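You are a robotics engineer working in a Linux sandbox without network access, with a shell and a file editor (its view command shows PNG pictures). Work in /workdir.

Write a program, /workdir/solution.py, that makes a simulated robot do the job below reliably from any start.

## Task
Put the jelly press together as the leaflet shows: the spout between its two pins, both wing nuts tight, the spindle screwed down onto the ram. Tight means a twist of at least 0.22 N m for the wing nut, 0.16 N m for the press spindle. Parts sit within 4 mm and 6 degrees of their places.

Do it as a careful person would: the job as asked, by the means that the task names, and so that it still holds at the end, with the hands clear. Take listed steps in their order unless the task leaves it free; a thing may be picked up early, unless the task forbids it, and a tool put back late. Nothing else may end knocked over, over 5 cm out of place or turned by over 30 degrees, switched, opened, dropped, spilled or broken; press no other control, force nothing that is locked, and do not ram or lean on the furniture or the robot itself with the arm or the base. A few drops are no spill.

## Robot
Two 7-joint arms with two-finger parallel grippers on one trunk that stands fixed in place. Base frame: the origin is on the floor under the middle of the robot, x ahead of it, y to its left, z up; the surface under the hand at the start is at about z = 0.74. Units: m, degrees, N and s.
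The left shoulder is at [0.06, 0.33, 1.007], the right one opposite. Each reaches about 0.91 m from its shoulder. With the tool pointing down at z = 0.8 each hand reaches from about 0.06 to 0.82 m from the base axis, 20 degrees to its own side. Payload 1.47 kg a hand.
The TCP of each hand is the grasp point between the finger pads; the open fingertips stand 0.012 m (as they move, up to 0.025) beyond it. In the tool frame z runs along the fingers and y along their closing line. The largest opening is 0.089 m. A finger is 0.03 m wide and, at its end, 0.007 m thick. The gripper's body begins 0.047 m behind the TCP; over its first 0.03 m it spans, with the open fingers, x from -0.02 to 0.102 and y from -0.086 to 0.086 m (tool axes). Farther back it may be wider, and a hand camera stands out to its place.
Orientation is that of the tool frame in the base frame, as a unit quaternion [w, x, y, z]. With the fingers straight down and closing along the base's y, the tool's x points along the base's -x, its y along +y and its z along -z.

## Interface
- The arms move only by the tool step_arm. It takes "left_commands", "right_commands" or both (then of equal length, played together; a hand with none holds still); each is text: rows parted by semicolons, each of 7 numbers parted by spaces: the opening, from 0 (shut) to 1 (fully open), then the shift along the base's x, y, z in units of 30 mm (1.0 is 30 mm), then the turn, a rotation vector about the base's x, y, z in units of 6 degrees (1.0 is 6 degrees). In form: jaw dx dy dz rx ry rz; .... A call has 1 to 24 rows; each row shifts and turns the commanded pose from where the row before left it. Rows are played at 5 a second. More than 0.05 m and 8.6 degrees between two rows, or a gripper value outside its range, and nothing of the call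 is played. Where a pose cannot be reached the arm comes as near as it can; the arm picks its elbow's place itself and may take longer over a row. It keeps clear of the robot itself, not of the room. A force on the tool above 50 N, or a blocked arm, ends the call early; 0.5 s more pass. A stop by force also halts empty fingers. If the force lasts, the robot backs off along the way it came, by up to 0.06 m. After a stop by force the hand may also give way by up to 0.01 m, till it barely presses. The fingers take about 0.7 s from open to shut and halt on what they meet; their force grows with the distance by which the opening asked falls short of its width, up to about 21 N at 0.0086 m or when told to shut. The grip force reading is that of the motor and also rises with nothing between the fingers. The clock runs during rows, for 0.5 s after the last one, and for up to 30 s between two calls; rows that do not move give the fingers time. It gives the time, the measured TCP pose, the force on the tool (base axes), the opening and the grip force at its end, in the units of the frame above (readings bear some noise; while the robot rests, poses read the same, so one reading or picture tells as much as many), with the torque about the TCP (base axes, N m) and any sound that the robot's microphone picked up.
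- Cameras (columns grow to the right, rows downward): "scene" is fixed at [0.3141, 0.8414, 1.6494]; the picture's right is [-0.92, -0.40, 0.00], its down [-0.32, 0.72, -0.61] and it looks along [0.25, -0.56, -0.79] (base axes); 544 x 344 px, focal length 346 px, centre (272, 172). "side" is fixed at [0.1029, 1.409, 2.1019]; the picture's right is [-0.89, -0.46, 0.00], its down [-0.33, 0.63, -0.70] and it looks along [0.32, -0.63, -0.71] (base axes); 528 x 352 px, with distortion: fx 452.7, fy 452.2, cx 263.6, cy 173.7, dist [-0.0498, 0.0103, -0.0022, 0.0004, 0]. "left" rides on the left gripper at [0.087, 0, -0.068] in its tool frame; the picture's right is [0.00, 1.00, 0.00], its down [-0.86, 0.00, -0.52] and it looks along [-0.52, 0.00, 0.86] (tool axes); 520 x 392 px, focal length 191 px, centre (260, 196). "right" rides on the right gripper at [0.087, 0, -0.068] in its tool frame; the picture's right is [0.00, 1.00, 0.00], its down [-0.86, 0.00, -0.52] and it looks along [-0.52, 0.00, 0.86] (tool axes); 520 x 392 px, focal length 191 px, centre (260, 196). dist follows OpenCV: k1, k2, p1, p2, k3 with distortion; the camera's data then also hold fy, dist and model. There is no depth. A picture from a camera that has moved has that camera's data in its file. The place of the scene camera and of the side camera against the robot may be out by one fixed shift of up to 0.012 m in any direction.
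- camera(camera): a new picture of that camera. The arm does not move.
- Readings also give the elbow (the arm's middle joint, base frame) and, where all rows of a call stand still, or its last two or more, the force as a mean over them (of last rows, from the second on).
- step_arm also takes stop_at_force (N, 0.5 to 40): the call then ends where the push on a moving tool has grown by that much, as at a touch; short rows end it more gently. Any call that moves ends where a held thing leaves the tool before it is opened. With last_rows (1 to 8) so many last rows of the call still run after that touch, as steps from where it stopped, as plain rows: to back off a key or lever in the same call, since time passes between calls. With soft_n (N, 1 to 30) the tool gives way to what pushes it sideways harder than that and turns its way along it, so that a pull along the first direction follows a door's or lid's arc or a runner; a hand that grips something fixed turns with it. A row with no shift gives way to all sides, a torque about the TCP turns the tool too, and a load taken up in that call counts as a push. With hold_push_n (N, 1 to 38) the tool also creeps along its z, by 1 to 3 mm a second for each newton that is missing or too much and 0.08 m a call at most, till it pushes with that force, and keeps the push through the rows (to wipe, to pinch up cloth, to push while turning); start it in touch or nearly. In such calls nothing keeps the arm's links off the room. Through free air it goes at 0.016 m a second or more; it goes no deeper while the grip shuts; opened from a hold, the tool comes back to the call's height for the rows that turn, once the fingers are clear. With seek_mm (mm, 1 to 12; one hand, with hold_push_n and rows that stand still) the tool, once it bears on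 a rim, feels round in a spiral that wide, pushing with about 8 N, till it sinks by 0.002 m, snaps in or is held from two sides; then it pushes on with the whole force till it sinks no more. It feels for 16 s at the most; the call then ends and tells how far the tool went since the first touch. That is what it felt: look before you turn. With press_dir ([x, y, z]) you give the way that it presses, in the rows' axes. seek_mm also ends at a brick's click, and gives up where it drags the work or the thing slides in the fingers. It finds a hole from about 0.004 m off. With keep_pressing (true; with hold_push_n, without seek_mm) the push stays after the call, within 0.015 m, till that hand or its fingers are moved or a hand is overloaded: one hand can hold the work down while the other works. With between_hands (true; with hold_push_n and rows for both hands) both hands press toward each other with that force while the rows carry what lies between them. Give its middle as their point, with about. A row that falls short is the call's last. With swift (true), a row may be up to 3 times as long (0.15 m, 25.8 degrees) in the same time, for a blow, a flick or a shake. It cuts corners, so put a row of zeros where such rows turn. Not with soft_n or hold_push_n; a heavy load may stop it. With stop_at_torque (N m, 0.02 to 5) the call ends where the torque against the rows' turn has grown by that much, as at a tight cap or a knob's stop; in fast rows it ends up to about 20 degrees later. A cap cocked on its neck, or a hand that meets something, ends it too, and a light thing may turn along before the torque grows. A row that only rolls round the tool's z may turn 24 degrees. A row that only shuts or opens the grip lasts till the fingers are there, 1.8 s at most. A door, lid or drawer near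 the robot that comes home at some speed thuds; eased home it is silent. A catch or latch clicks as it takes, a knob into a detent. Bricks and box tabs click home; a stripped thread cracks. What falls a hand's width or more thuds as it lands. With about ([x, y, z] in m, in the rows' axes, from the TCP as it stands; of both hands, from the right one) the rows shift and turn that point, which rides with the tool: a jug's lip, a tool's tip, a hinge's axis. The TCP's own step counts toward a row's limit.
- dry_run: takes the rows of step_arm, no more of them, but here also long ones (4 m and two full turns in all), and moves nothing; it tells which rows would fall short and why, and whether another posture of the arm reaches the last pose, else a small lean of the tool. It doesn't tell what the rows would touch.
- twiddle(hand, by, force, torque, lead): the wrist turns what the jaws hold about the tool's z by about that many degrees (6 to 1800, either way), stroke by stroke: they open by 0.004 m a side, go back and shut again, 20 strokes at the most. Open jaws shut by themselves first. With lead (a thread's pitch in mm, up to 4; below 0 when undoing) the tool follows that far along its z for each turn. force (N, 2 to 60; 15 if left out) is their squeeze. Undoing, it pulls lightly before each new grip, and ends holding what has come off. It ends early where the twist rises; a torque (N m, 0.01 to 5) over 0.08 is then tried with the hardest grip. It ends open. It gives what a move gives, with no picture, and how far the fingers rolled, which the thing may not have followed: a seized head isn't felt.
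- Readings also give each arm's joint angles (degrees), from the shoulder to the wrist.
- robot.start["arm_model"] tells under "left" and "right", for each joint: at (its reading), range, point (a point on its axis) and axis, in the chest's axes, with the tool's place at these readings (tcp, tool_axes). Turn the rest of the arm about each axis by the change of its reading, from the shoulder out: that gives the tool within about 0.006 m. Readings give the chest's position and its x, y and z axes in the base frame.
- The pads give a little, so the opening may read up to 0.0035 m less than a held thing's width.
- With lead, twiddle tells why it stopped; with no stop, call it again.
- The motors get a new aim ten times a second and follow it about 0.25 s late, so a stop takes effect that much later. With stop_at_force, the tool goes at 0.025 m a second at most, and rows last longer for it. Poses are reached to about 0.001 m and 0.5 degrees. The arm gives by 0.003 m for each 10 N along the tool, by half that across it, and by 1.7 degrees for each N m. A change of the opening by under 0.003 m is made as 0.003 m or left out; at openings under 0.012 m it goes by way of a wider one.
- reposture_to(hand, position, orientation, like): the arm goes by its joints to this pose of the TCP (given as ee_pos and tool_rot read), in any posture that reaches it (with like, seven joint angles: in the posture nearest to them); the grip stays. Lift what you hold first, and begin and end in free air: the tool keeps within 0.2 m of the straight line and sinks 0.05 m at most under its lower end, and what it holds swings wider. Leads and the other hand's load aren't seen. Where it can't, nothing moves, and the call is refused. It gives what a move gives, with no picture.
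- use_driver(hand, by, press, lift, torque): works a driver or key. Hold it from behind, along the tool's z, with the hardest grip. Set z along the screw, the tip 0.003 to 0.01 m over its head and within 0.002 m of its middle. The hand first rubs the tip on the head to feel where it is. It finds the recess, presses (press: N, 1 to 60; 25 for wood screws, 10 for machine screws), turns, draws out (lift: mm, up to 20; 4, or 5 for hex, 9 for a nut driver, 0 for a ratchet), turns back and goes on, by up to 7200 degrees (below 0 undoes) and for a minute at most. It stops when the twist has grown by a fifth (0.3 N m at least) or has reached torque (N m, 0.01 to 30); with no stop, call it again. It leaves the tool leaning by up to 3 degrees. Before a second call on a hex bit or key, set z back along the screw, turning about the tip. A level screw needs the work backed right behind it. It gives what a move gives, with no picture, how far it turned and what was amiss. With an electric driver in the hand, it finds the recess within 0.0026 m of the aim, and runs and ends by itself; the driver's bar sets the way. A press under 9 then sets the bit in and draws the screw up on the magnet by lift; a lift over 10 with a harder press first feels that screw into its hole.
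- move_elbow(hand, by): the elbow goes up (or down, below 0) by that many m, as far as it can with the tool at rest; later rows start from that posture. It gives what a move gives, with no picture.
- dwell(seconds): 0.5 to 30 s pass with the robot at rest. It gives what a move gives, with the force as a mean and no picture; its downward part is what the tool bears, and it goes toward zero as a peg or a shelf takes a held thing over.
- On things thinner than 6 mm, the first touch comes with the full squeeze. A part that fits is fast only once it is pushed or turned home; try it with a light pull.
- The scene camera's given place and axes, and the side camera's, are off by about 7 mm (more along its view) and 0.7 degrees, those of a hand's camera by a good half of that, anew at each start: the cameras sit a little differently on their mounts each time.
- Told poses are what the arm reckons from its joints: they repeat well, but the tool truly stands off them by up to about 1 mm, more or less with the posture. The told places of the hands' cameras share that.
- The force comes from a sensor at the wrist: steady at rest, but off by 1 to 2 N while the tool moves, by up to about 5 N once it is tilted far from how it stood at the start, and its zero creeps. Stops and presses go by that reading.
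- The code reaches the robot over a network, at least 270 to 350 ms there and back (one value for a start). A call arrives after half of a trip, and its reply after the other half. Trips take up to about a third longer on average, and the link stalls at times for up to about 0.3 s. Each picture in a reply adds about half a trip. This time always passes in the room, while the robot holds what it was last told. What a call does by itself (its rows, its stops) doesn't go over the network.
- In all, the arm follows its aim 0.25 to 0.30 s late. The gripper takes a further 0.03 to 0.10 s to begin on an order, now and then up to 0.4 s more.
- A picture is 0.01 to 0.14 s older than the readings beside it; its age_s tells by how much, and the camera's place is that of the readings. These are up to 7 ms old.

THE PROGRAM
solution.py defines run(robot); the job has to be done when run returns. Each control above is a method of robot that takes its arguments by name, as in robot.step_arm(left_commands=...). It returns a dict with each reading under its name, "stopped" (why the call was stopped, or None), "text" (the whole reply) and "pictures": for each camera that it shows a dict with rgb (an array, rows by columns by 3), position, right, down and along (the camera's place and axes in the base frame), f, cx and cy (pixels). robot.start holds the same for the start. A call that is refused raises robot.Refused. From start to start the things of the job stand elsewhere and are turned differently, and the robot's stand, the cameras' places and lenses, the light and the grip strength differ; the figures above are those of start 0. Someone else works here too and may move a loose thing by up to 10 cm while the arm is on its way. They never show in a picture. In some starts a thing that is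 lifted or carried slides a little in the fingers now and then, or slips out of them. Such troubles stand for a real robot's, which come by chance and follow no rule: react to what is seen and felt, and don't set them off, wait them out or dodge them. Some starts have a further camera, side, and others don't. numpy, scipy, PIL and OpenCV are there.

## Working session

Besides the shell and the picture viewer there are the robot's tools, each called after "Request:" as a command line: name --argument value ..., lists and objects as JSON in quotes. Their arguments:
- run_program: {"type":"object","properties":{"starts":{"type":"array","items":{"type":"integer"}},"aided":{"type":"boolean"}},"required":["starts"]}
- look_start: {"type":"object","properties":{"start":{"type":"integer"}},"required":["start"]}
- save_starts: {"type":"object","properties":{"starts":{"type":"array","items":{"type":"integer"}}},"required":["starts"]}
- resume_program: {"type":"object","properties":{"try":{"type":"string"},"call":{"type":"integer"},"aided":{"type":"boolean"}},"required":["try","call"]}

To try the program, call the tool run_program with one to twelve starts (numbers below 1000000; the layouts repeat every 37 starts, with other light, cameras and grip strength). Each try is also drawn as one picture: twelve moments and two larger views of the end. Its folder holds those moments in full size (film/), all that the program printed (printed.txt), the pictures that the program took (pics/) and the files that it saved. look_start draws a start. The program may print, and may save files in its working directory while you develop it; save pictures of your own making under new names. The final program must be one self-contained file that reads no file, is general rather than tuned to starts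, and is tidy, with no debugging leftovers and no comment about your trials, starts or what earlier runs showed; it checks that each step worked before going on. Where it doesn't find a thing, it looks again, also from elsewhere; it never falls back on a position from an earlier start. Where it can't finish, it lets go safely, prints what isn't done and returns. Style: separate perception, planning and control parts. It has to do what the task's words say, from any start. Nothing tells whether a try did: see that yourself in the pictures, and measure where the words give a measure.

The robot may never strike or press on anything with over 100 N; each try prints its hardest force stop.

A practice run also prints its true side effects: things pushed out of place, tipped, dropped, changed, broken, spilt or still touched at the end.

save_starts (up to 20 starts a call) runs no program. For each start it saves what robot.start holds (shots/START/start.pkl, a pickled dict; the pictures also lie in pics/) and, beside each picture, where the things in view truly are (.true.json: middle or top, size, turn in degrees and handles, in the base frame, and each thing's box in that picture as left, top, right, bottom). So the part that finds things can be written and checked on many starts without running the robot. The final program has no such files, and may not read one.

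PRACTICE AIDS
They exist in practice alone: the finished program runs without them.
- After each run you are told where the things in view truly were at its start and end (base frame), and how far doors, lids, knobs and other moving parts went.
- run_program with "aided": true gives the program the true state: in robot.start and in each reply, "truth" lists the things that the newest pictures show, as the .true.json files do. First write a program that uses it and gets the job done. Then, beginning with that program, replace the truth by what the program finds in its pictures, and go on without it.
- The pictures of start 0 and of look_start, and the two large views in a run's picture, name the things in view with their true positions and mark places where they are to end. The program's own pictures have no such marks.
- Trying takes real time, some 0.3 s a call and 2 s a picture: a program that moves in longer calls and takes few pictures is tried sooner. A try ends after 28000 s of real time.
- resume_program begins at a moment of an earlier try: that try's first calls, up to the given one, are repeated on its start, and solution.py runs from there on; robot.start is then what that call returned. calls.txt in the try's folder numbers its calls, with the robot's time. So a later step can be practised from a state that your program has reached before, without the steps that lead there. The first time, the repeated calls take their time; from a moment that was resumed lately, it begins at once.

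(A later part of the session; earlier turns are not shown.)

View /workdir/v/a.png

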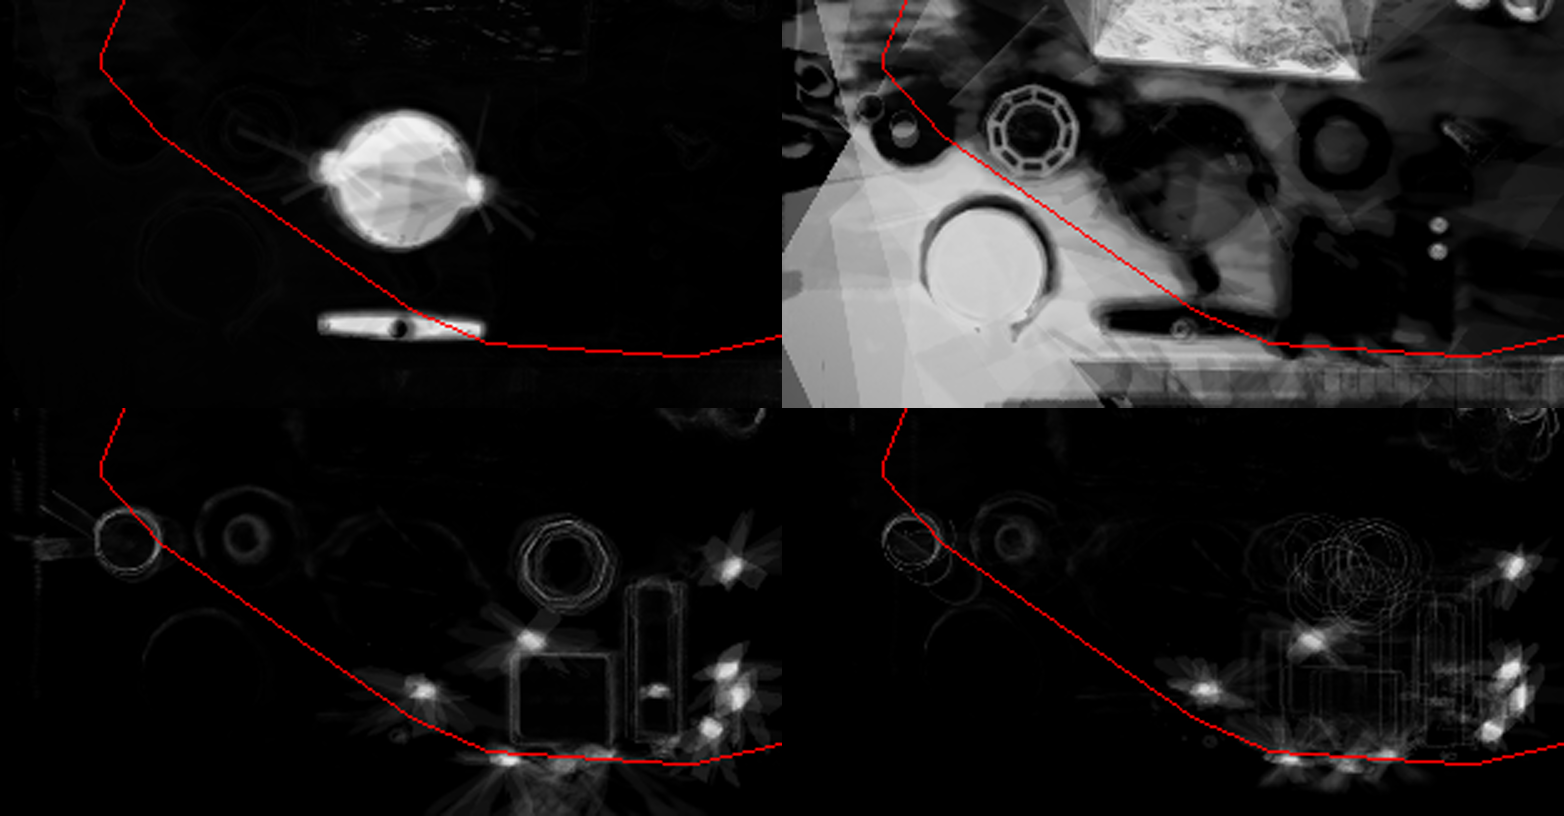

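```bash
cd /workdir && ls && wc -l src/*.py
```

```text
d1.pkl
d1.py
d2.pkl
d2.py
d3.py
d4.pkl
d4.py
data.py
dev.py
dims.py
ex.py
ex2.py
geo.py
kin.py
mont.py
pics
pm.py
runs
shots
sol_a.py
solution.py
src
start0
t1.py
t2.py
t3.pkl
t3.py
t4.pkl
t4.py
t5.py
t6.py
t7.pkl
t7.py
t8.py
truth.py
v
  225 src/a_geometry.py
  154 src/b_parts.py
  278 src/c_fit.py
   29 src/d_map.py
  159 src/e_search.py
  173 src/f_route.py
   35 src/g_views.py
   63 src/h_arm.py
   65 src/j_job.py
 1181 total
```

```bash
cd /workdir && cat src/a_geometry.py src/b_parts.py
```

```text
"""Assemble the jelly press in the order of its leaflet.

The file has five parts: geometry (poses and part models), perception (finding the parts in
pictures), planning (reach, clearance, choice of grips), control (arm motions and touches) and
the job itself. Lengths are in metres and angles in radians unless a name says otherwise.
"""
import copy
import itertools
from collections import namedtuple
from functools import cached_property, lru_cache

import cv2
import numpy as np
from scipy import ndimage
from scipy.spatial import ConvexHull, cKDTree

# =============================================================================================
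# Geometry
# =============================================================================================

MM = 0.001
DEG = np.pi / 180
TABLE = 0.74
X, Y, Z = np.eye(3)
HANDS = ("left", "right")


def norm(v):
    return np.linalg.norm(v, axis=-1)


def unit(v):
    v = np.asarray(v, float)
    return v / np.maximum(norm(v), 1e-12)[..., None]


def wrap(angle, period=2 * np.pi):
    return (angle + period / 2) % period - period / 2


def heading(angle):
    return np.array([np.cos(angle), np.sin(angle), 0.0])


def azimuth(v):
    return np.arctan2(v[1], v[0])


def turn(vector):
    """The pose that turns by a rotation vector."""
    pose = np.eye(4)
    pose[:3, :3] = cv2.Rodrigues(np.asarray(vector, float))[0]
    return pose


def turn_vector(pose):
    r = pose[:3, :3]
    axis = np.array([r[2, 1] - r[1, 2], r[0, 2] - r[2, 0], r[1, 0] - r[0, 1]]) / 2
    sine, cosine = norm(axis), (np.trace(r) - 1) / 2
    if sine < 1e-3 and cosine < 0:
        return cv2.Rodrigues(np.ascontiguousarray(r))[0].ravel()
    return axis * (np.arctan2(sine, cosine) / sine if sine > 1e-9 else 1.0)


def shift(x=0.0, y=0.0, z=0.0):
    pose = np.eye(4)
    pose[:3, 3] = x, y, z
    return pose


def place(x, y, z, yaw=0.0):
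    return shift(x, y, z) @ turn(Z * yaw)


def inverse(pose):
    out = np.eye(4)
    out[:3, :3] = pose[:3, :3].T
    out[:3, 3] = -pose[:3, :3].T @ pose[:3, 3]
    return out


def carry(pose, points):
    return np.asarray(points) @ pose[:3, :3].T + pose[:3, 3]


def origin(pose):
    return pose[:3, 3]


def yaw_of(pose):
    return azimuth(pose[:3, 0])


def tilt_of(pose):
    return np.arccos(np.clip(pose[2, 2], -1, 1))


def turned_about(point, vector):
    """The motion that turns by a rotation vector about a point."""
    return shift(*point) @ turn(vector) @ shift(*-np.asarray(point))


def apart(first, second):
    """The distance and the angle between two poses."""
    return norm(origin(first) - origin(second)), norm(turn_vector(inverse(first) @ second))


def raised(pose, height):
    return shift(z=height) @ pose


def polygon(apothem, sides, first_side=0.0):
    angles = first_side + (np.arange(sides) - 0.5) * 2 * np.pi / sides
    return apothem / np.cos(np.pi / sides) * np.c_[np.cos(angles), np.sin(angles)]


def prism(outline, low, high):
    """Corners of an upright prism; this and the next three helpers take millimetres."""
    return MM * np.array([(x, y, z) for z in (low, high) for x, y in outline], float)


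def box(xs, ys, zs):
    return MM * np.array(list(itertools.product(xs, ys, zs)), float)


def lathe(*profile, sides=24, at=(0, 0)):
    """Corners of a round body given as (radius, height) pairs."""
    rim = polygon(2 / (1 + 1 / np.cos(np.pi / sides)), sides)
    return MM * np.array([(*(r * p + at), z) for r, z in profile for p in rim])


def wall(inner, outer, low, high):
    """The convex pieces of a wall between two closed outlines."""
    return [prism([inner[i - 1], inner[i], outer[i], outer[i - 1]], low, high)
            for i in range(len(inner))]


def repeated(solids, count):
    return [carry(turn(Z * 2 * np.pi * i / count), s) for i in range(count) for s in solids]


Edges = namedtuple("Edges", "points along first second sharp")
Faces = namedtuple("Faces", "points normals")


class Shape:
    """A rigid body made of convex solids, with points sampled on its edges and faces."""

    def __init__(self, solids, spacing=4 * MM):
        self.solids, self.spacing = solids, spacing
        self.corners = np.vstack(solids)
        self.low, self.high = self.corners.min(0), self.corners.max(0)
        self.middle = (self.low + self.high) / 2
        self.radius = norm(self.corners - self.middle).max()
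        self.hulls = [ConvexHull(s) for s in solids]
        planes = [np.unique(h.equations.round(6), axis=0) for h in self.hulls]
        self.planes = np.vstack(planes)
        self.first_plane = np.cumsum([0] + [len(p) for p in planes[:-1]])

    @cached_property
    def edges(self):
        rows = []
        for hull in self.hulls:
            for i, neighbours in enumerate(hull.neighbors):
                for j in neighbours[neighbours > i]:
                    first, second = hull.equations[[i, j], :3]
                    if first @ second > 0.9995:
                        continue
                    a, b = hull.points[np.intersect1d(hull.simplices[i], hull.simplices[j])]
                    count = max(1, round(norm(b - a) / self.spacing))
                    rows += [(a + (b - a) * (k + 0.5) / count, unit(b - a), first, second)
                             for k in range(count)]
        points, along, first, second = np.array(rows).transpose(1, 0, 2)
        around = [np.cos(a) * unit(first + second) + np.sin(a) * unit(first - second)
                  for a in np.linspace(0.1, 6.4, 12, endpoint=False)]
        buried = sum(self.distance(points + 0.3 * MM * way) < 0 for way in around)
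        own = sum((np.sum(way * first, 1) < 0) & (np.sum(way * second, 1) < 0) for way in around)
        real = (buried <= own) | (buried < 5) | ((buried > 7) & (buried < 11))
        sharp = np.sum(first * second, 1) < 0.6
        return Edges(*(column[real] for column in (points, along, first, second, sharp)))

    @cached_property
    def faces(self):
        corners = np.vstack([h.points[h.simplices] for h in self.hulls])
        normals = np.vstack([h.equations[:, :3] for h in self.hulls])
        area = norm(np.cross(corners[:, 1] - corners[:, 0], corners[:, 2] - corners[:, 0])) / 2
        count = int(area.sum() / (1.25 * self.spacing) ** 2) + 1
        face = np.searchsorted(np.cumsum(area), (np.arange(count) + 0.5) * area.sum() / count)
        chance = np.random.default_rng(0)
        points = np.einsum("ni,nij->nj", chance.dirichlet(np.ones(3), count), corners[face])
        outer = chance.permutation(
            np.flatnonzero(self.distance(points + 0.3 * MM * normals[face]) > 0))
        return Faces(points[outer], normals[face][outer])

    @cached_property
    def cloud(self):
        return np.vstack([self.faces.points, self.edges.points, self.corners])

    def distance(self, points):
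        """A lower bound of each point's distance from the body; negative inside it."""
        heights = points @ self.planes[:, :3].T + self.planes[:, 3]
        return np.maximum.reduceat(heights, self.first_plane, axis=1).min(1)

    def gap(self, points, enough):
        """The least distance of any of the points, or enough if all are farther."""
        near = points[np.all((points > self.low - enough) & (points < self.high + enough), 1)]
        return min(enough, self.distance(near).min()) if len(near) else enough

    def hides(self, eye, points, grow=-0.3 * MM):
        """Which points the body, grown by a margin, hides from the eye."""
        planes = self.planes.astype(np.float32)
        start = (planes[:, :3] @ eye + planes[:, 3] - grow).astype(np.float32)
        rate = (points - eye).astype(np.float32) @ planes[:, :3].T
        crossing = -start / np.where(np.abs(rate) < 1e-9, 1e-9, rate)
        enter = np.maximum.reduceat(np.where(rate <= -1e-9, crossing, 0), self.first_plane, axis=1)
        leave = np.minimum.reduceat(np.where(rate > -1e-9, crossing, 1), self.first_plane, axis=1)
        return (np.maximum(enter, 0) < np.minimum(leave, 1)).any(1)

    def outline(self, eye):
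        """Indices of the edge points that show as lines from the eye."""
        edges = self.edges
        sight = eye - edges.points
        first, second = (np.sum(n * sight, 1) > 0 for n in (edges.first, edges.second))
        index = np.flatnonzero((first != second) | (first & edges.sharp))
        return index[~self.hides(eye, edges.points[index])]


# Part models. Each has its origin in the middle of its foot, and z up as it is assembled.

POST = 112 * MM           # from the stand's middle to each post, along its x
PLATE = 32 * MM           # height of the stand's plate
POST_TOP = 160 * MM       # height of the shoulders that bear the yoke
STUD_TOP = 190 * MM
SOCKET = 56 * MM          # from the ring's middle to each socket's middle
NINTH = 40 * DEG


def bored(inner, outer, low, high, at=(0, 0), sides=12):
    return wall(polygon(inner, sides) + at, polygon(outer, sides) + at, low, high)


def stand_solids():
    ear = [(x, y * side) for x, y in ((90, 24), (122, 24), (132, 20), (136, 10))
           for side in (1, -1)]
    half = [prism(ear, 20, 32), lathe((7.5, 32), (7.5, 160), at=(112, 0), sides=16),
            lathe((3.8, 160), (3.8, 190), at=(112, 0), sides=12)]
    half += [lathe((3, 32), (3, 38.5), (1.2, 43), at=at, sides=8)
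             for at in ((24.2, -95.4), (62.5, 74))]
    return [lathe((104, 20), (104, 32), sides=40)] + half + [s * (-1, 1, 1) for s in half]


def pan_solids():
    def arc(radius, height):
        gap = np.arcsin(15.7 / radius)
        angles = np.linspace(gap, 2 * np.pi - gap, 35)
        return MM * np.c_[radius * np.cos(angles), radius * np.sin(angles), 0 * angles + height]

    arcs = np.array([arc(88, 19.5), arc(92.2, 19.5), arc(85.7, 0), arc(81.3, 0)])
    rim = [arcs[:, i:i + 2].reshape(-1, 3) for i in range(34)]
    spout = [box((80, 122), (-15.7, 15.7), (0, 4))]
    spout += [box((83, 122), (15.7 * side, 18.7 * side), (0, 16)) for side in (1, -1)]
    boss = np.vstack([prism(polygon(43, 9), 4, 4), prism(polygon(40.4, 9), 12, 12)])
    return rim + spout + [lathe((83, 0), (83, 4), sides=36), boss]


def ring_solids():
    slope = np.tan(NINTH / 2)

    def band(inner, outer, height):
        return prism([(r, r * slope * side) for r in (inner, outer) for side in (1, -1)], 0, height)

    webs = [prism([(r, side * y) for r in (49.7, 62.4) for y in (16, r * slope)], 4, 18)
            for side in (1, -1)]
    return repeated([band(44, 49.7, 18), band(49.7, 62.4, 4), band(62.4, 68, 18)] + webs, 9)


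def stave_solids():
    return [box((-15.4, 15.4), (-6, 6), (0, 77.5)),
            np.vstack([box((-13.5, 13.5), (-3.1, 3.1), (77.5, 93)),
                       box((-12.2, 12.2), (-1.6, 1.6), (95.3,))])]


def yoke_solids():
    def edge(*xs):
        return [(x, np.interp(x, (20, 128), (17.4, 10.7))) for x in xs]

    def across(*xs):
        return prism([(x, y * side) for x, y in edge(*xs) for side in (1, -1)], 0, 16)

    half = [across(8, 20, 106), across(118, 128), box((-8, 8), (8, 17.4), (0, 16))]
    half += [prism([(x, y * side) for x, w in edge(106, 118) for y in (6, w)], 0, 16)
             for side in (1, -1)]
    return repeated(half + bored(4.8, 8.6, 0, 16, (112, 0)), 2) + bored(5.8, 13.4, 0, 22, sides=16)


def nut_solids():
    rings = ((4.1, 0), (4.1, 12.2), (9, 0), (6.9, 12.2))
    hub = [MM * np.array([(*polygon(r, 12)[j], z) for r, z in rings for j in (i - 1, i)])
           for i in range(12)]
    wing = [(r, y, z) for r, z in ((6.6, 1.6), (21, 9.5), (22.4, 21.2), (14.3, 22.6), (6.2, 10.9))
            for y in (-1.6, 1.6)]
    return hub + repeated([MM * np.array(wing)], 2)


def spindle_solids():
    lobe = [(0, 0), (18.3, -10.6), (25.9, -3.1), (25.9, 3.1), (18.3, 10.6)]
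    return [lathe((5.8, 0), (5.8, 60), sides=12)] + repeated([prism(lobe, 60, 74.6)], 6)


def rack_solids():
    xs = (-70, -57, -43, -7, 7, 43, 57, 70)
    ys = (-75, -62.6, -29.4, -16.6, 16.6, 29.4, 62.6, 75)
    bars = [box(xs[i:i + 2], (-75, 75), (0, 22)) for i in (0, 2, 4, 6)]
    webs = [box(xs[i:i + 2], ys[j:j + 2], (0, 22)) for i in (1, 3, 5) for j in (0, 2, 4, 6)]
    return bars + webs + [box((-69, 69), (-74, 74), (0, 8))]


def board_solids():
    return [box((-125, 125), (-35.8, 35.8), (0, 8)), box((70, 120), (-25, 25), (8, 35)),
            box((-4.7, 59.7), (-3.7, 3.7), (8, 16))]


SHAPES = {
    "stand": Shape(stand_solids()),
    "pan": Shape(pan_solids()),
    "ring": Shape(ring_solids(), 3 * MM),
    "stave": Shape(stave_solids(), 2.5 * MM),
    "hoop": Shape(wall(polygon(60, 9), polygon(64.4, 9), 0, 16), 3 * MM),
    "ram": Shape([lathe((47.7, 0), (47.7, 15), sides=32), lathe((15.4, 15), (15.4, 90)),
                  lathe((16, 90), (16, 96))]),
    "yoke": Shape(yoke_solids(), 3 * MM),
    "washer": Shape(bored(4.2, 10.7, 0, 4, sides=16), 1.5 * MM),
    "nut": Shape(nut_solids(), 1.5 * MM),
    "spindle": Shape(spindle_solids(), 2.5 * MM),
    "rack": Shape(rack_solids()),
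    "board": Shape(board_solids()),
}

# The gripper, in the tool frame.

WIDEST = 0.089
DOWN = np.diag([-1.0, 1.0, -1.0, 1.0])


def finger_length(opening):
    """How far the fingertips stand beyond the TCP."""
    return np.sqrt(0.055 ** 2 - (opening / 2 - 0.009) ** 2) - 0.0299


@lru_cache(maxsize=None)
def gripper_shape(millimetres):
    pad, tip = millimetres / 2, finger_length(millimetres * MM) / MM
    finger = [box((-15, 15), (pad, pad + 7), (tip - 8, tip)),
              box((-15, 15), (pad, pad + 12.5), (tip - 46, tip - 7)),
              MM * np.array([(x, pad + y, tip - z) for x in (-14, 14) for y, z in
                             ((4, 40), (13, 40), (26, 52), (42, 60), (42, 70), (4, 66))]),
              MM * np.array([(x, y, z) for x in (-14, 14) for y, z in
                             ((pad + 3, tip - 46), (12, -76), (50, -85), (pad + 42, tip - 68))])]
    body = [np.vstack([box((-22, 27), (-52, 52), (-46,)), box((-26, 32), (-54, 54), (-66,))]),
            np.vstack([box((-26, 32), (-54, 54), (-66,)), box((-38, 38), (-54, 54), (-150,))]),
            lathe((41, -250), (41, -150), sides=12), box((-59, -30), (-17, 17), (-124, -79)),
            box((72, 110), (-16, 16), (-101, -63)),
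            np.vstack([box((30, 40), (-9, 9), (-135, -105)), box((80,), (-9, 9), (-100, -75))])]
    return Shape(finger + [s * (1, -1, 1) for s in finger] + body)


def gripper(opening):
    return gripper_shape(round(opening / MM))


def tool_pose(point, yaw, lean=np.zeros(3)):
    """A tool that points down with its camera facing yaw, then leans by a rotation vector."""
    return shift(*point) @ turn(lean) @ turn(Z * yaw) @ DOWN


def yaw_and_lean(tool):
    axis = np.cross(-Z, tool[:3, 2])
    lean = unit(axis) * np.arctan2(norm(axis), -tool[2, 2])
    return azimuth(-(turn(-lean) @ tool)[:3, 0]), lean
```

```bash
cd /workdir && cat src/c_fit.py src/d_map.py src/e_search.py
```

```text
# =============================================================================================
# Perception: pictures, and fitting part models to their edges
# =============================================================================================

CAMERA_ON_TOOL = np.array([[0.0, -0.8560, -0.5170, 0.0866],
                           [1.0, 0.0, 0.0, 0.0],
                           [0.0, -0.5170, 0.8560, -0.0675],
                           [0.0, 0.0, 0.0, 1.0]])

# Expected spread of a pose along and about the base's axes; zero pins that freedom.
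FLAT = np.array([0.02, 0.02, 0, 0, 0, 0.3])
ROUND = np.array([0.02, 0.02, 0, 0, 0, 0])
LOOSE = np.array([0.02, 0.02, 0.01, 0.2, 0.2, 0.3])
PINNED = np.zeros(6)
MOUNT_SPREAD = np.array([4 * MM] * 3 + [0.4 * DEG] * 3)


# How each paint looks against the table: the mean and spread of its brightness; then for redness
# and for yellowness the value at the table's brightness, its slope with brightness, its spread.
PALETTE = {
    "table": (0.0, 0.25, 0.0, -0.07, 0.018, -0.01, -0.22, 0.04),
    "green": (-0.55, 0.45, -0.29, 0.35, 0.11, -0.22, -0.29, 0.05),
    "white": (0.33, 0.22, -0.04, -0.07, 0.025, -0.27, -0.19, 0.045),
    "grey": (-0.6, 0.55, -0.09, 0.02, 0.04, -0.375, -0.04, 0.06),
    "black": (-1.8, 0.45, -0.09, 0.0, 0.035, -0.38, 0.0, 0.05),
    "oak": (-0.8, 0.48, 0.12, -0.12, 0.036, -0.025, -0.27, 0.056),
    "walnut": (-0.9, 0.42, 0.17, -0.13, 0.04, -0.2, -0.2, 0.06),
    "red": (-1.2, 0.53, 0.13, -0.515, 0.1, -0.14, -0.18, 0.08),
}


class Thing:
    """A part in the room: its kind, its model and where it is believed to be."""

    def __init__(self, kind, pose, shape=None):
        self.kind, self.pose = kind, pose
        self.shape = shape or SHAPES[kind]
        self.fitted = False

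    @property
    def middle(self):
        return carry(self.pose, self.shape.middle)

    @property
    def cloud(self):
        return carry(self.pose, self.shape.cloud)

    def moved(self, pose):
        return Thing(self.kind, pose, self.shape)

    def hides(self, eye, points, grow=-0.3 * MM):
        rays, offset = points - eye, self.middle - eye
        along = np.clip(rays @ offset / np.sum(rays * rays, 1), 0, 1)
        near = norm(rays * along[:, None] - offset) < self.shape.radius + abs(grow)
        hidden = np.zeros(len(points), bool)
        if near.any():
            back = inverse(self.pose)
            hidden[near] = self.shape.hides(carry(back, eye), carry(back, points[near]), grow)
        return hidden


class Lens:
    """How a hand's camera truly sits against its told place."""

    def __init__(self):
        self.error = np.eye(4)


class View:
    """One picture from a hand's camera."""

    def __init__(self, picture, lens, opening):
        self.rgb = np.asarray(picture["rgb"], np.float32) / 255
        self.lens, self.opening = lens, opening
        self.focal = picture["f"]
        self.centre = np.array([picture["cx"], picture["cy"]]) - 0.5
        self.told = np.eye(4)
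        self.told[:3] = np.array([picture[k] for k in ("right", "down", "along", "position")]).T

    @property
    def tool(self):
        return self.told @ inverse(CAMERA_ON_TOOL)

    @property
    def pose(self):
        return self.told @ self.lens.error

    @property
    def eye(self):
        return origin(self.pose)

    def project(self, points):
        """Pixel places and depths of points."""
        local = carry(inverse(self.pose), points)
        depth = np.maximum(local[..., 2], 1e-3)
        return self.centre + self.focal * local[..., :2] / depth[..., None], depth

    def slopes(self, points):
        """How the pixel places of points change as these move: one 2 x 3 matrix for each."""
        pixels, depth = self.project(points)
        axes = self.pose[:3, :3].T
        return ((self.focal * axes[:2] - (pixels - self.centre)[..., None] * axes[2])
                / depth[:, None, None])

    def at_height(self, pixels, z):
        """Where the rays through pixels meet a level plane."""
        flat = (np.asarray(pixels, float) - self.centre) / self.focal
        rays = np.concatenate([flat, np.ones_like(flat[..., :1])], -1) @ self.pose[:3, :3].T
        return self.eye + rays * ((z - self.eye[2]) / np.minimum(rays[..., 2], -1e-3))[..., None]

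    def sample(self, image, pixels, how=cv2.INTER_LINEAR):
        grid = np.asarray(pixels, np.float32)
        flat = grid.reshape(-1, 2)
        padded = np.zeros((-(-len(flat) // 512) * 512 + 512, 2), np.float32)
        padded[:len(flat)] = flat
        values = cv2.remap(image, padded.reshape(-1, 512, 2), None, how,
                           borderMode=cv2.BORDER_REPLICATE)
        return values.reshape(-1, *image.shape[2:])[:len(flat)].reshape(
            grid.shape[:-1] + image.shape[2:])

    def silhouette(self, solids, pose):
        mask = np.zeros(self.rgb.shape[:2], np.uint8)
        pixels, depth = self.project(carry(pose, np.vstack(solids)))
        pixels = np.c_[(pixels * 8).round(), depth > 0.01].astype(np.int32)
        for corners in np.split(pixels, np.cumsum([len(s) for s in solids[:-1]])):
            corners = corners[corners[:, 2] > 0, :2]
            if len(corners) > 2:
                cv2.fillConvexPoly(mask, cv2.convexHull(corners), 1, shift=3)
        return mask

    def covered(self, things, margin=1):
        """The pixels that things cover, with a margin in pixels."""
        mask = np.zeros(self.rgb.shape[:2], np.uint8)
        for thing in things:
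            mask |= self.silhouette(thing.shape.solids, thing.pose)
        return cv2.dilate(mask, np.ones((2 * margin + 1,) * 2, np.uint8))

    @cached_property
    def hand(self):
        """The pixels that the camera's own gripper covers."""
        mask = self.silhouette(gripper(self.opening).solids[:9], self.tool)
        return cv2.dilate(mask, np.ones((9, 9), np.uint8))

    @cached_property
    def tones(self):
        """Each pixel's brightness, redness and yellowness, as logarithms, against the table's."""
        red, green, blue = np.log(cv2.GaussianBlur(self.rgb, (3, 3), 0.6) + 0.03).transpose(2, 0, 1)
        tones = np.dstack([(red + green + blue) / 3, red - green, green - blue])
        some = tones[::3, ::3][self.hand[::3, ::3] == 0]
        table = np.array([-0.5, 0.09, 0.41])
        for spread in ((0.6, 0.13, 0.17), (0.5, 0.07, 0.1), (0.5, 0.05, 0.08)):
            alike = some[norm((some - table) / spread) < 1]
            if len(alike) > 100:
                table = np.median(alike, 0)
        return (tones - table).astype(np.float32)

    @cached_property
    def paints(self):
        """For each paint, how likely each pixel is to show it."""
        light, red, yellow = self.tones.transpose(2, 0, 1)
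        noise = 1 + 0.5 * np.minimum(light, 0) ** 2
        odds = {}
        for name, (mean, spread, *lines) in PALETTE.items():
            square = ((light - mean) / spread) ** 2
            for tone, (at, slope, width) in zip((red, yellow), (lines[:3], lines[3:])):
                square += ((tone - at - slope * light) / (width * noise)) ** 2
            odds[name] = (1 + square / 8) ** -5.5 / (spread * lines[2] * lines[5] * noise ** 2)
        total = sum(odds.values()) + 2
        return {name: (value / total).astype(np.float32) for name, value in odds.items()}

    def imagined(self, tool):
        """The same camera at another pose of the tool, to tell what it would show."""
        other = copy.copy(self)
        other.hand, other.told = self.hand, tool @ CAMERA_ON_TOOL
        return other

    def shows(self, points, others=()):
        """Which points lie in the picture, clear of the gripper and of other things."""
        pixels, depth = self.project(points)
        limit = np.array(self.rgb.shape[1::-1]) - 5
        seen = (depth > 0.03) & np.all((pixels > 4) & (pixels < limit), -1)
        seen &= self.sample(self.hand, pixels, cv2.INTER_NEAREST) == 0
        for other in others:
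            seen[seen] = ~other.hides(self.eye, points[seen])
        return seen


def visible_edges(view, thing, others):
    """Indices of the thing's edge points that should show in the view."""
    index = thing.shape.outline(carry(inverse(thing.pose), view.eye))
    points = carry(thing.pose, thing.shape.edges.points[index])
    return index[view.shows(points, [o for o in others if o is not thing])]


def edge_normals(view, thing, index):
    """Edge points in the room, their pixel places, picture normals and the normals' slopes."""
    points = carry(thing.pose, thing.shape.edges.points[index])
    slopes = view.slopes(points)
    tangent = np.einsum("nij,nj->ni", slopes, thing.shape.edges.along[index] @ thing.pose[:3, :3].T)
    normal = unit(tangent[:, ::-1] * (1, -1))
    return points, view.project(points)[0], normal, np.einsum("ni,nij->nj", normal, slopes)


def find_edges(view, pixels, normal, reach):
    """Offset and contrast of the likeliest picture edge across each expected one."""
    steps = np.arange(-np.ceil(2 * reach) - 2, np.ceil(2 * reach) + 2.1, 0.5)
    line = pixels[:, None] + steps[:, None] * normal[:, None]
    side = (normal[:, ::-1] * (1, -1))[:, None]
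    colours = sum(view.sample(view.rgb, line + k * side, cv2.INTER_CUBIC) for k in (-1, 0, 1)) / 3
    light = 0.15 + (colours[:, 3:] + colours[:, :-3]).mean(-1) / 2
    contrast = norm(colours[:, 3:] - colours[:, :-3])
    steps = steps[:-3] + 0.75
    before, here, after = contrast[:, :-2], contrast[:, 1:-1], contrast[:, 2:]
    relative = here / light[:, 1:-1]
    merit = np.where((here >= before) & (here > after),
                     relative / (relative + 0.4) * np.exp(-0.5 * (steps[1:-1] / reach) ** 2), 0)
    best = np.arange(len(pixels)), merit.argmax(1)
    bend = np.minimum((before - 2 * here + after)[best], -1e-6)
    offset = steps[1:-1][best[1]] + np.clip(0.25 * (before - after)[best] / bend, -0.25, 0.25)
    return offset, np.where(merit[best] > 0, relative[best], 0)


def twist_rows(slopes, points, centre):
    return np.hstack([slopes, np.cross(points - centre, slopes)])


def twisted(pose, step, centre):
    return shift(*step[:3]) @ turned_about(centre, step[3:]) @ pose


def fit(things, views, spreads=FLAT, others=(), reaches=(4, 3, 2, 1.4, 1, 1), lenses=()):
    """Move things, and any given lenses, until their edges lie on those in the pictures."""
    spreads = np.broadcast_to(spreads, (len(things), 6))
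    spread = np.concatenate([*spreads, *[MOUNT_SPREAD] * len(lenses)])
    total = np.zeros(len(spread))
    shown = {}
    for count, reach in enumerate(reaches):
        matrix, vector = np.zeros((len(spread),) * 2), np.zeros(len(spread))
        for (i, thing), view in itertools.product(enumerate(things), views):
            if count % 3 == 0:
                shown[i, view] = visible_edges(view, thing, [*things, *others])
            if len(shown[i, view]) < 4:
                continue
            points, pixels, normal, slopes = edge_normals(view, thing, shown[i, view])
            offset, contrast = find_edges(view, pixels, normal, reach)
            weight = (contrast ** 2 / (contrast ** 2 + 0.05)
                      / (1 + (offset / (0.6 * reach)) ** 2) ** 2 / reach ** 2)
            rows = np.zeros((len(points), len(spread)))
            rows[:, 6 * i:6 * i + 6] = twist_rows(slopes, points, thing.middle)
            if view.lens in lenses:
                k = 6 * (len(things) + lenses.index(view.lens))
                rows[:, k:k + 6] = -twist_rows(slopes @ view.pose[:3, :3],
                                               carry(inverse(view.pose), points), 0)
            matrix += rows.T @ (rows * weight[:, None])
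            vector += rows.T @ (offset * weight)
        step = spread * np.linalg.solve(matrix * np.outer(spread, spread) + np.eye(len(spread)),
                                        vector * spread - total / np.maximum(spread, 1e-9))
        total += step
        steps = step.reshape(-1, 6)
        for thing, move in zip(things, steps):
            thing.pose = twisted(thing.pose, move, thing.middle)
        for lens, move in zip(lenses, steps[len(things):]):
            lens.error = lens.error @ twisted(np.eye(4), move, np.zeros(3))


def edge_support(thing, views, others=()):
    """The share of the thing's expected edges that the pictures confirm, and their number."""
    marks = [np.zeros(0)]
    for view in views:
        index = visible_edges(view, thing, others)
        if len(index):
            _, pixels, normal, _ = edge_normals(view, thing, index)
            offset, contrast = find_edges(view, pixels, normal, 1.0)
            marks.append(contrast ** 2 / (contrast ** 2 + 0.03) * np.exp(-(offset / 1.0) ** 2))
    marks = np.concatenate(marks)
    return marks.sum() / (len(marks) + 5), len(marks)


def grid(low, high, cell, z=TABLE):
    """Points of a level grid; the first index runs along x and the second along y."""
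    xs, ys = (np.arange(a, b, cell) for a, b in zip(low[:2], high[:2]))
    return np.stack(np.broadcast_arrays(xs[:, None], ys, z), -1)


def table_outline(views):
    """The convex outline of the largest level patch that has the table's colour."""
    cells = grid((-0.3, -1.3), (1.3, 1.3), 0.01)
    votes, seen = np.zeros((2, *cells.shape[:2]))
    for view in views:
        shown = view.shows(cells) & (norm(cells - view.eye) < 0.9)
        tones = view.sample(view.tones, view.project(cells)[0])
        votes += shown & (norm(tones / (0.5, 0.07, 0.12)) < 1)
        seen += shown
    patch = ndimage.binary_opening(votes > 0.45 * seen, np.ones((3, 3)))
    labels, count = ndimage.label(ndimage.binary_dilation(patch, iterations=3))
    if not count:
        return None
    largest = patch & (labels == np.bincount(labels[patch]).argmax())
    return cv2.convexHull(cells[largest][:, :2].astype(np.float32))[:, 0]


def depth_inside(outline, points):
    """How far points lie inside a convex outline; negative outside it."""
    sides = ConvexHull(outline).equations
    return -(np.asarray(points)[..., :2] @ sides[:, :2].T + sides[:, 2]).max(-1)


# =============================================================================================
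# Perception: searching for parts
# =============================================================================================

# How many there are of a kind; its paints; how many turns about its z leave it the same (0 if it
# is round); how it can lie besides standing; and on what heights above the table it may rest.
Kind = namedtuple("Kind", "count paints symmetry lying heights")
LOW, ANY = (0,), (0, 0.008, 0.016, 0.024, 0.036)
KINDS = {
    "stand": Kind(1, ("green",), 1, (), LOW),
    "pan": Kind(1, ("white",), 1, (), LOW),
    "ring": Kind(1, ("grey", "black"), 9, (), LOW),
    "hoop": Kind(1, ("red",), 9, (), LOW),
    "yoke": Kind(1, ("green",), 2, (), LOW),
    "rack": Kind(1, ("walnut",), 2, (), LOW),
    "board": Kind(1, ("walnut",), 1, (), LOW),
    "ram": Kind(1, ("walnut", "oak"), 0, (X * 112 * DEG,), LOW),
    "stave": Kind(9, ("oak",), 2, (X * 90 * DEG, Y * 90 * DEG), ANY),
    "spindle": Kind(1, ("black", "grey"), 6, (X * 72.5 * DEG,), (0, 0.011)),
    "washer": Kind(2, ("white", "grey"), 0, (), ANY),
    "nut": Kind(2, ("oak", "white"), 2, (X * 102 * DEG,), ANY),
}


def resting(shape, vector):
    """The pose in which a turned body rests on z = 0 with its middle over the origin."""
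    pose = turn(vector)
    x, y, _ = carry(pose, shape.middle)
    return shift(-x, -y, -carry(pose, shape.corners)[:, 2].min()) @ pose if norm(vector) else pose


def painted(view, kind):
    return sum(view.paints[name] for name in KINDS[kind].paints)


def best_views(views, point, count):
    showing = [view for view in views if view.shows(point + 0.02 * np.array([X, Y, -X, -Y])).any()]
    return sorted(showing, key=lambda view: norm(view.eye - point))[:count]


def evidence(views, images, masks, cells, levels, cell):
    """For a stack of level grids, the mean over the views of what they show at each cell."""
    sums = np.zeros((levels, *cells.shape[:2], 2), np.float32)
    for view, image, mask in zip(views, images, masks):
        pair = np.dstack([image, np.ones_like(image)]) * (mask == 0)[..., None]
        weight = (view.project(cells)[1] > 0.1) * (0.4 / norm(cells - view.eye)) ** 2
        weight = np.repeat(weight[..., None], 2, -1).astype(np.float32)
        lens = np.array([[view.focal, 0, view.centre[0]], [0, view.focal, view.centre[1]],
                         [0, 0, 1]]) @ view.pose[:3, :3].T
        for level in range(levels):
            plane = np.c_[cell * Y, cell * X, cells[0, 0] + level * cell * Z - view.eye]
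            sums[level] += weight * cv2.warpPerspective(
                pair, lens @ plane, cells.shape[1::-1],
                flags=cv2.INTER_LINEAR | cv2.WARP_INVERSE_MAP)
    return sums[..., 0] / (sums[..., 1] + 0.3)


@lru_cache(maxsize=None)
def probes_of(kind, cell):
    """Points just inside a model's edges, which count for it, and just outside, which don't."""
    shape = SHAPES[kind]
    outward = unit(shape.edges.first + shape.edges.second)
    inner, outer = (shape.edges.points + k * outward for k in (-0.6 * cell, 1.6 * cell))
    inner, outer = inner[shape.distance(inner) < 0.3 * MM], outer[shape.distance(outer) > cell]
    count = int(np.clip(shape.radius / MM * 2, 50, 250))
    inner, outer = (p[np.linspace(0, len(p) - 1, count).astype(int)] for p in (inner, outer))
    return np.vstack([inner, outer]), np.repeat([1, -0.7], count).astype(np.float32) / count


def likely_poses(kind, views, known, region, cell):
    """Poses within a convex region at which the kind's paints fill its model, best first."""
    shape, (_, paints, symmetry, lying, heights) = SHAPES[kind], KINDS[kind]
    border = shape.radius + 0.03
    cells = grid(region.min(0) - border, region.max(0) + border, cell)
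    alike = [thing for thing in known if set(paints) & set(KINDS[thing.kind].paints)]
    top = max(heights) + (2 * shape.radius if lying else shape.high[2])
    volume = evidence(views, [painted(view, kind) for view in views],
                      [view.covered(alike) | view.hand for view in views],
                      cells, int(min(top, 0.105) / cell) + 3, cell)
    inside = depth_inside(region, cells) > 0
    nearest = ndimage.distance_transform_edt((volume.max(0) < 0.35) | ~inside) * cell
    middles = np.argwhere(inside & (nearest < max(shape.distance(shape.middle[None])[0], 0) + 0.016))
    if not len(middles):
        return []
    probes, weights = probes_of(kind, cell)
    strides = np.array(volume.strides)[[1, 2, 0]] // volume.itemsize
    found = []
    for vector in (np.zeros(3), *lying):
        period = 2 * np.pi / (1 if norm(vector) else symmetry or np.inf)
        steps = max(1, int(np.ceil(period / min(15 * DEG, 1.6 * cell / shape.radius))))
        for height, k in itertools.product(heights, range(steps)):
            pose = place(0, 0, height, period * k / steps) @ resting(shape, vector)
            spots = np.round(carry(pose, probes) / cell).astype(int)
            spots[:, 2] = np.clip(spots[:, 2], 0, len(volume) - 1)
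            scores = volume.ravel()[(middles @ strides[:2])[:, None] + spots @ strides] @ weights
            for _ in range(KINDS[kind].count + 2):
                i = scores.argmax()
                if scores[i] < 0.08:
                    break
                found.append((scores[i], shift(*cells[tuple(middles[i])]) @ pose))
                scores[np.abs(middles - middles[i]).max(1) * cell < 0.016] = 0
    return [pose for _, pose in sorted(found, key=lambda pair: -pair[0])]


def paint_share(thing, views, others):
    """The share of the thing's expected surface that shows its paints."""
    faces, normals = (column[:300] for column in thing.shape.faces)
    points, normals = carry(thing.pose, faces), normals @ thing.pose[:3, :3].T
    marks = [np.zeros(3)]
    for view in views:
        front = points[np.sum(unit(view.eye - points) * normals, 1) > 0.3]
        shown = front[view.shows(front, [other for other in others if other is not thing])]
        marks.append(view.sample(painted(view, thing.kind), view.project(shown)[0]))
    return np.concatenate(marks).mean()


def merit(thing, views, others):
    return edge_support(thing, views, others)[0] * np.sqrt(paint_share(thing, views, others))


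def search(kind, views, known, region, wanted, cell=4 * MM):
    """Up to so many more things of a kind, each fitted to the pictures and confirmed by them."""
    found = []
    poses = likely_poses(kind, views, known, region, cell)
    distinct = (9 if KINDS[kind].symmetry == 9 else 25) * DEG
    for _ in range(wanted + 3):
        if not poses:
            break
        middle = carry(poses[0], SHAPES[kind].middle)
        near = [norm(carry(pose, SHAPES[kind].middle) - middle) < 0.02 for pose in poses]
        rivals = []
        for pose in itertools.compress(poses, near):
            if len(rivals) < 4 and all(apart(pose, other.pose)[1] > distinct for other in rivals):
                rivals.append(Thing(kind, pose))
        poses = [pose for pose, gone in zip(poses, near) if not gone]
        close = best_views(views, middle, 6)
        for thing in rivals:
            fit([thing], close, freedom(thing), known + found, (4, 2.8, 2, 1.4, 1, 1))
            thing.merit = merit(thing, close, known + found)
        best = max(rivals, key=lambda thing: thing.merit)
        found.append(best)
        poses = [pose for pose in poses if not overlap(Thing(kind, pose), best)]
    return sorted(found, key=lambda thing: -thing.merit)


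def freedom(thing):
    if tilt_of(thing.pose) > 10 * DEG:
        return LOOSE
    spread = FLAT if KINDS[thing.kind].symmetry else ROUND
    return spread + (0, 0, 0.005 * (len(KINDS[thing.kind].heights) > 1), 0, 0, 0)


def overlap(first, second):
    if norm(first.middle - second.middle) > first.shape.radius + second.shape.radius:
        return False
    points = carry(inverse(second.pose) @ first.pose, first.shape.faces.points[:60])
    return np.mean(second.shape.distance(points) < 1.5 * MM) > 0.25
```

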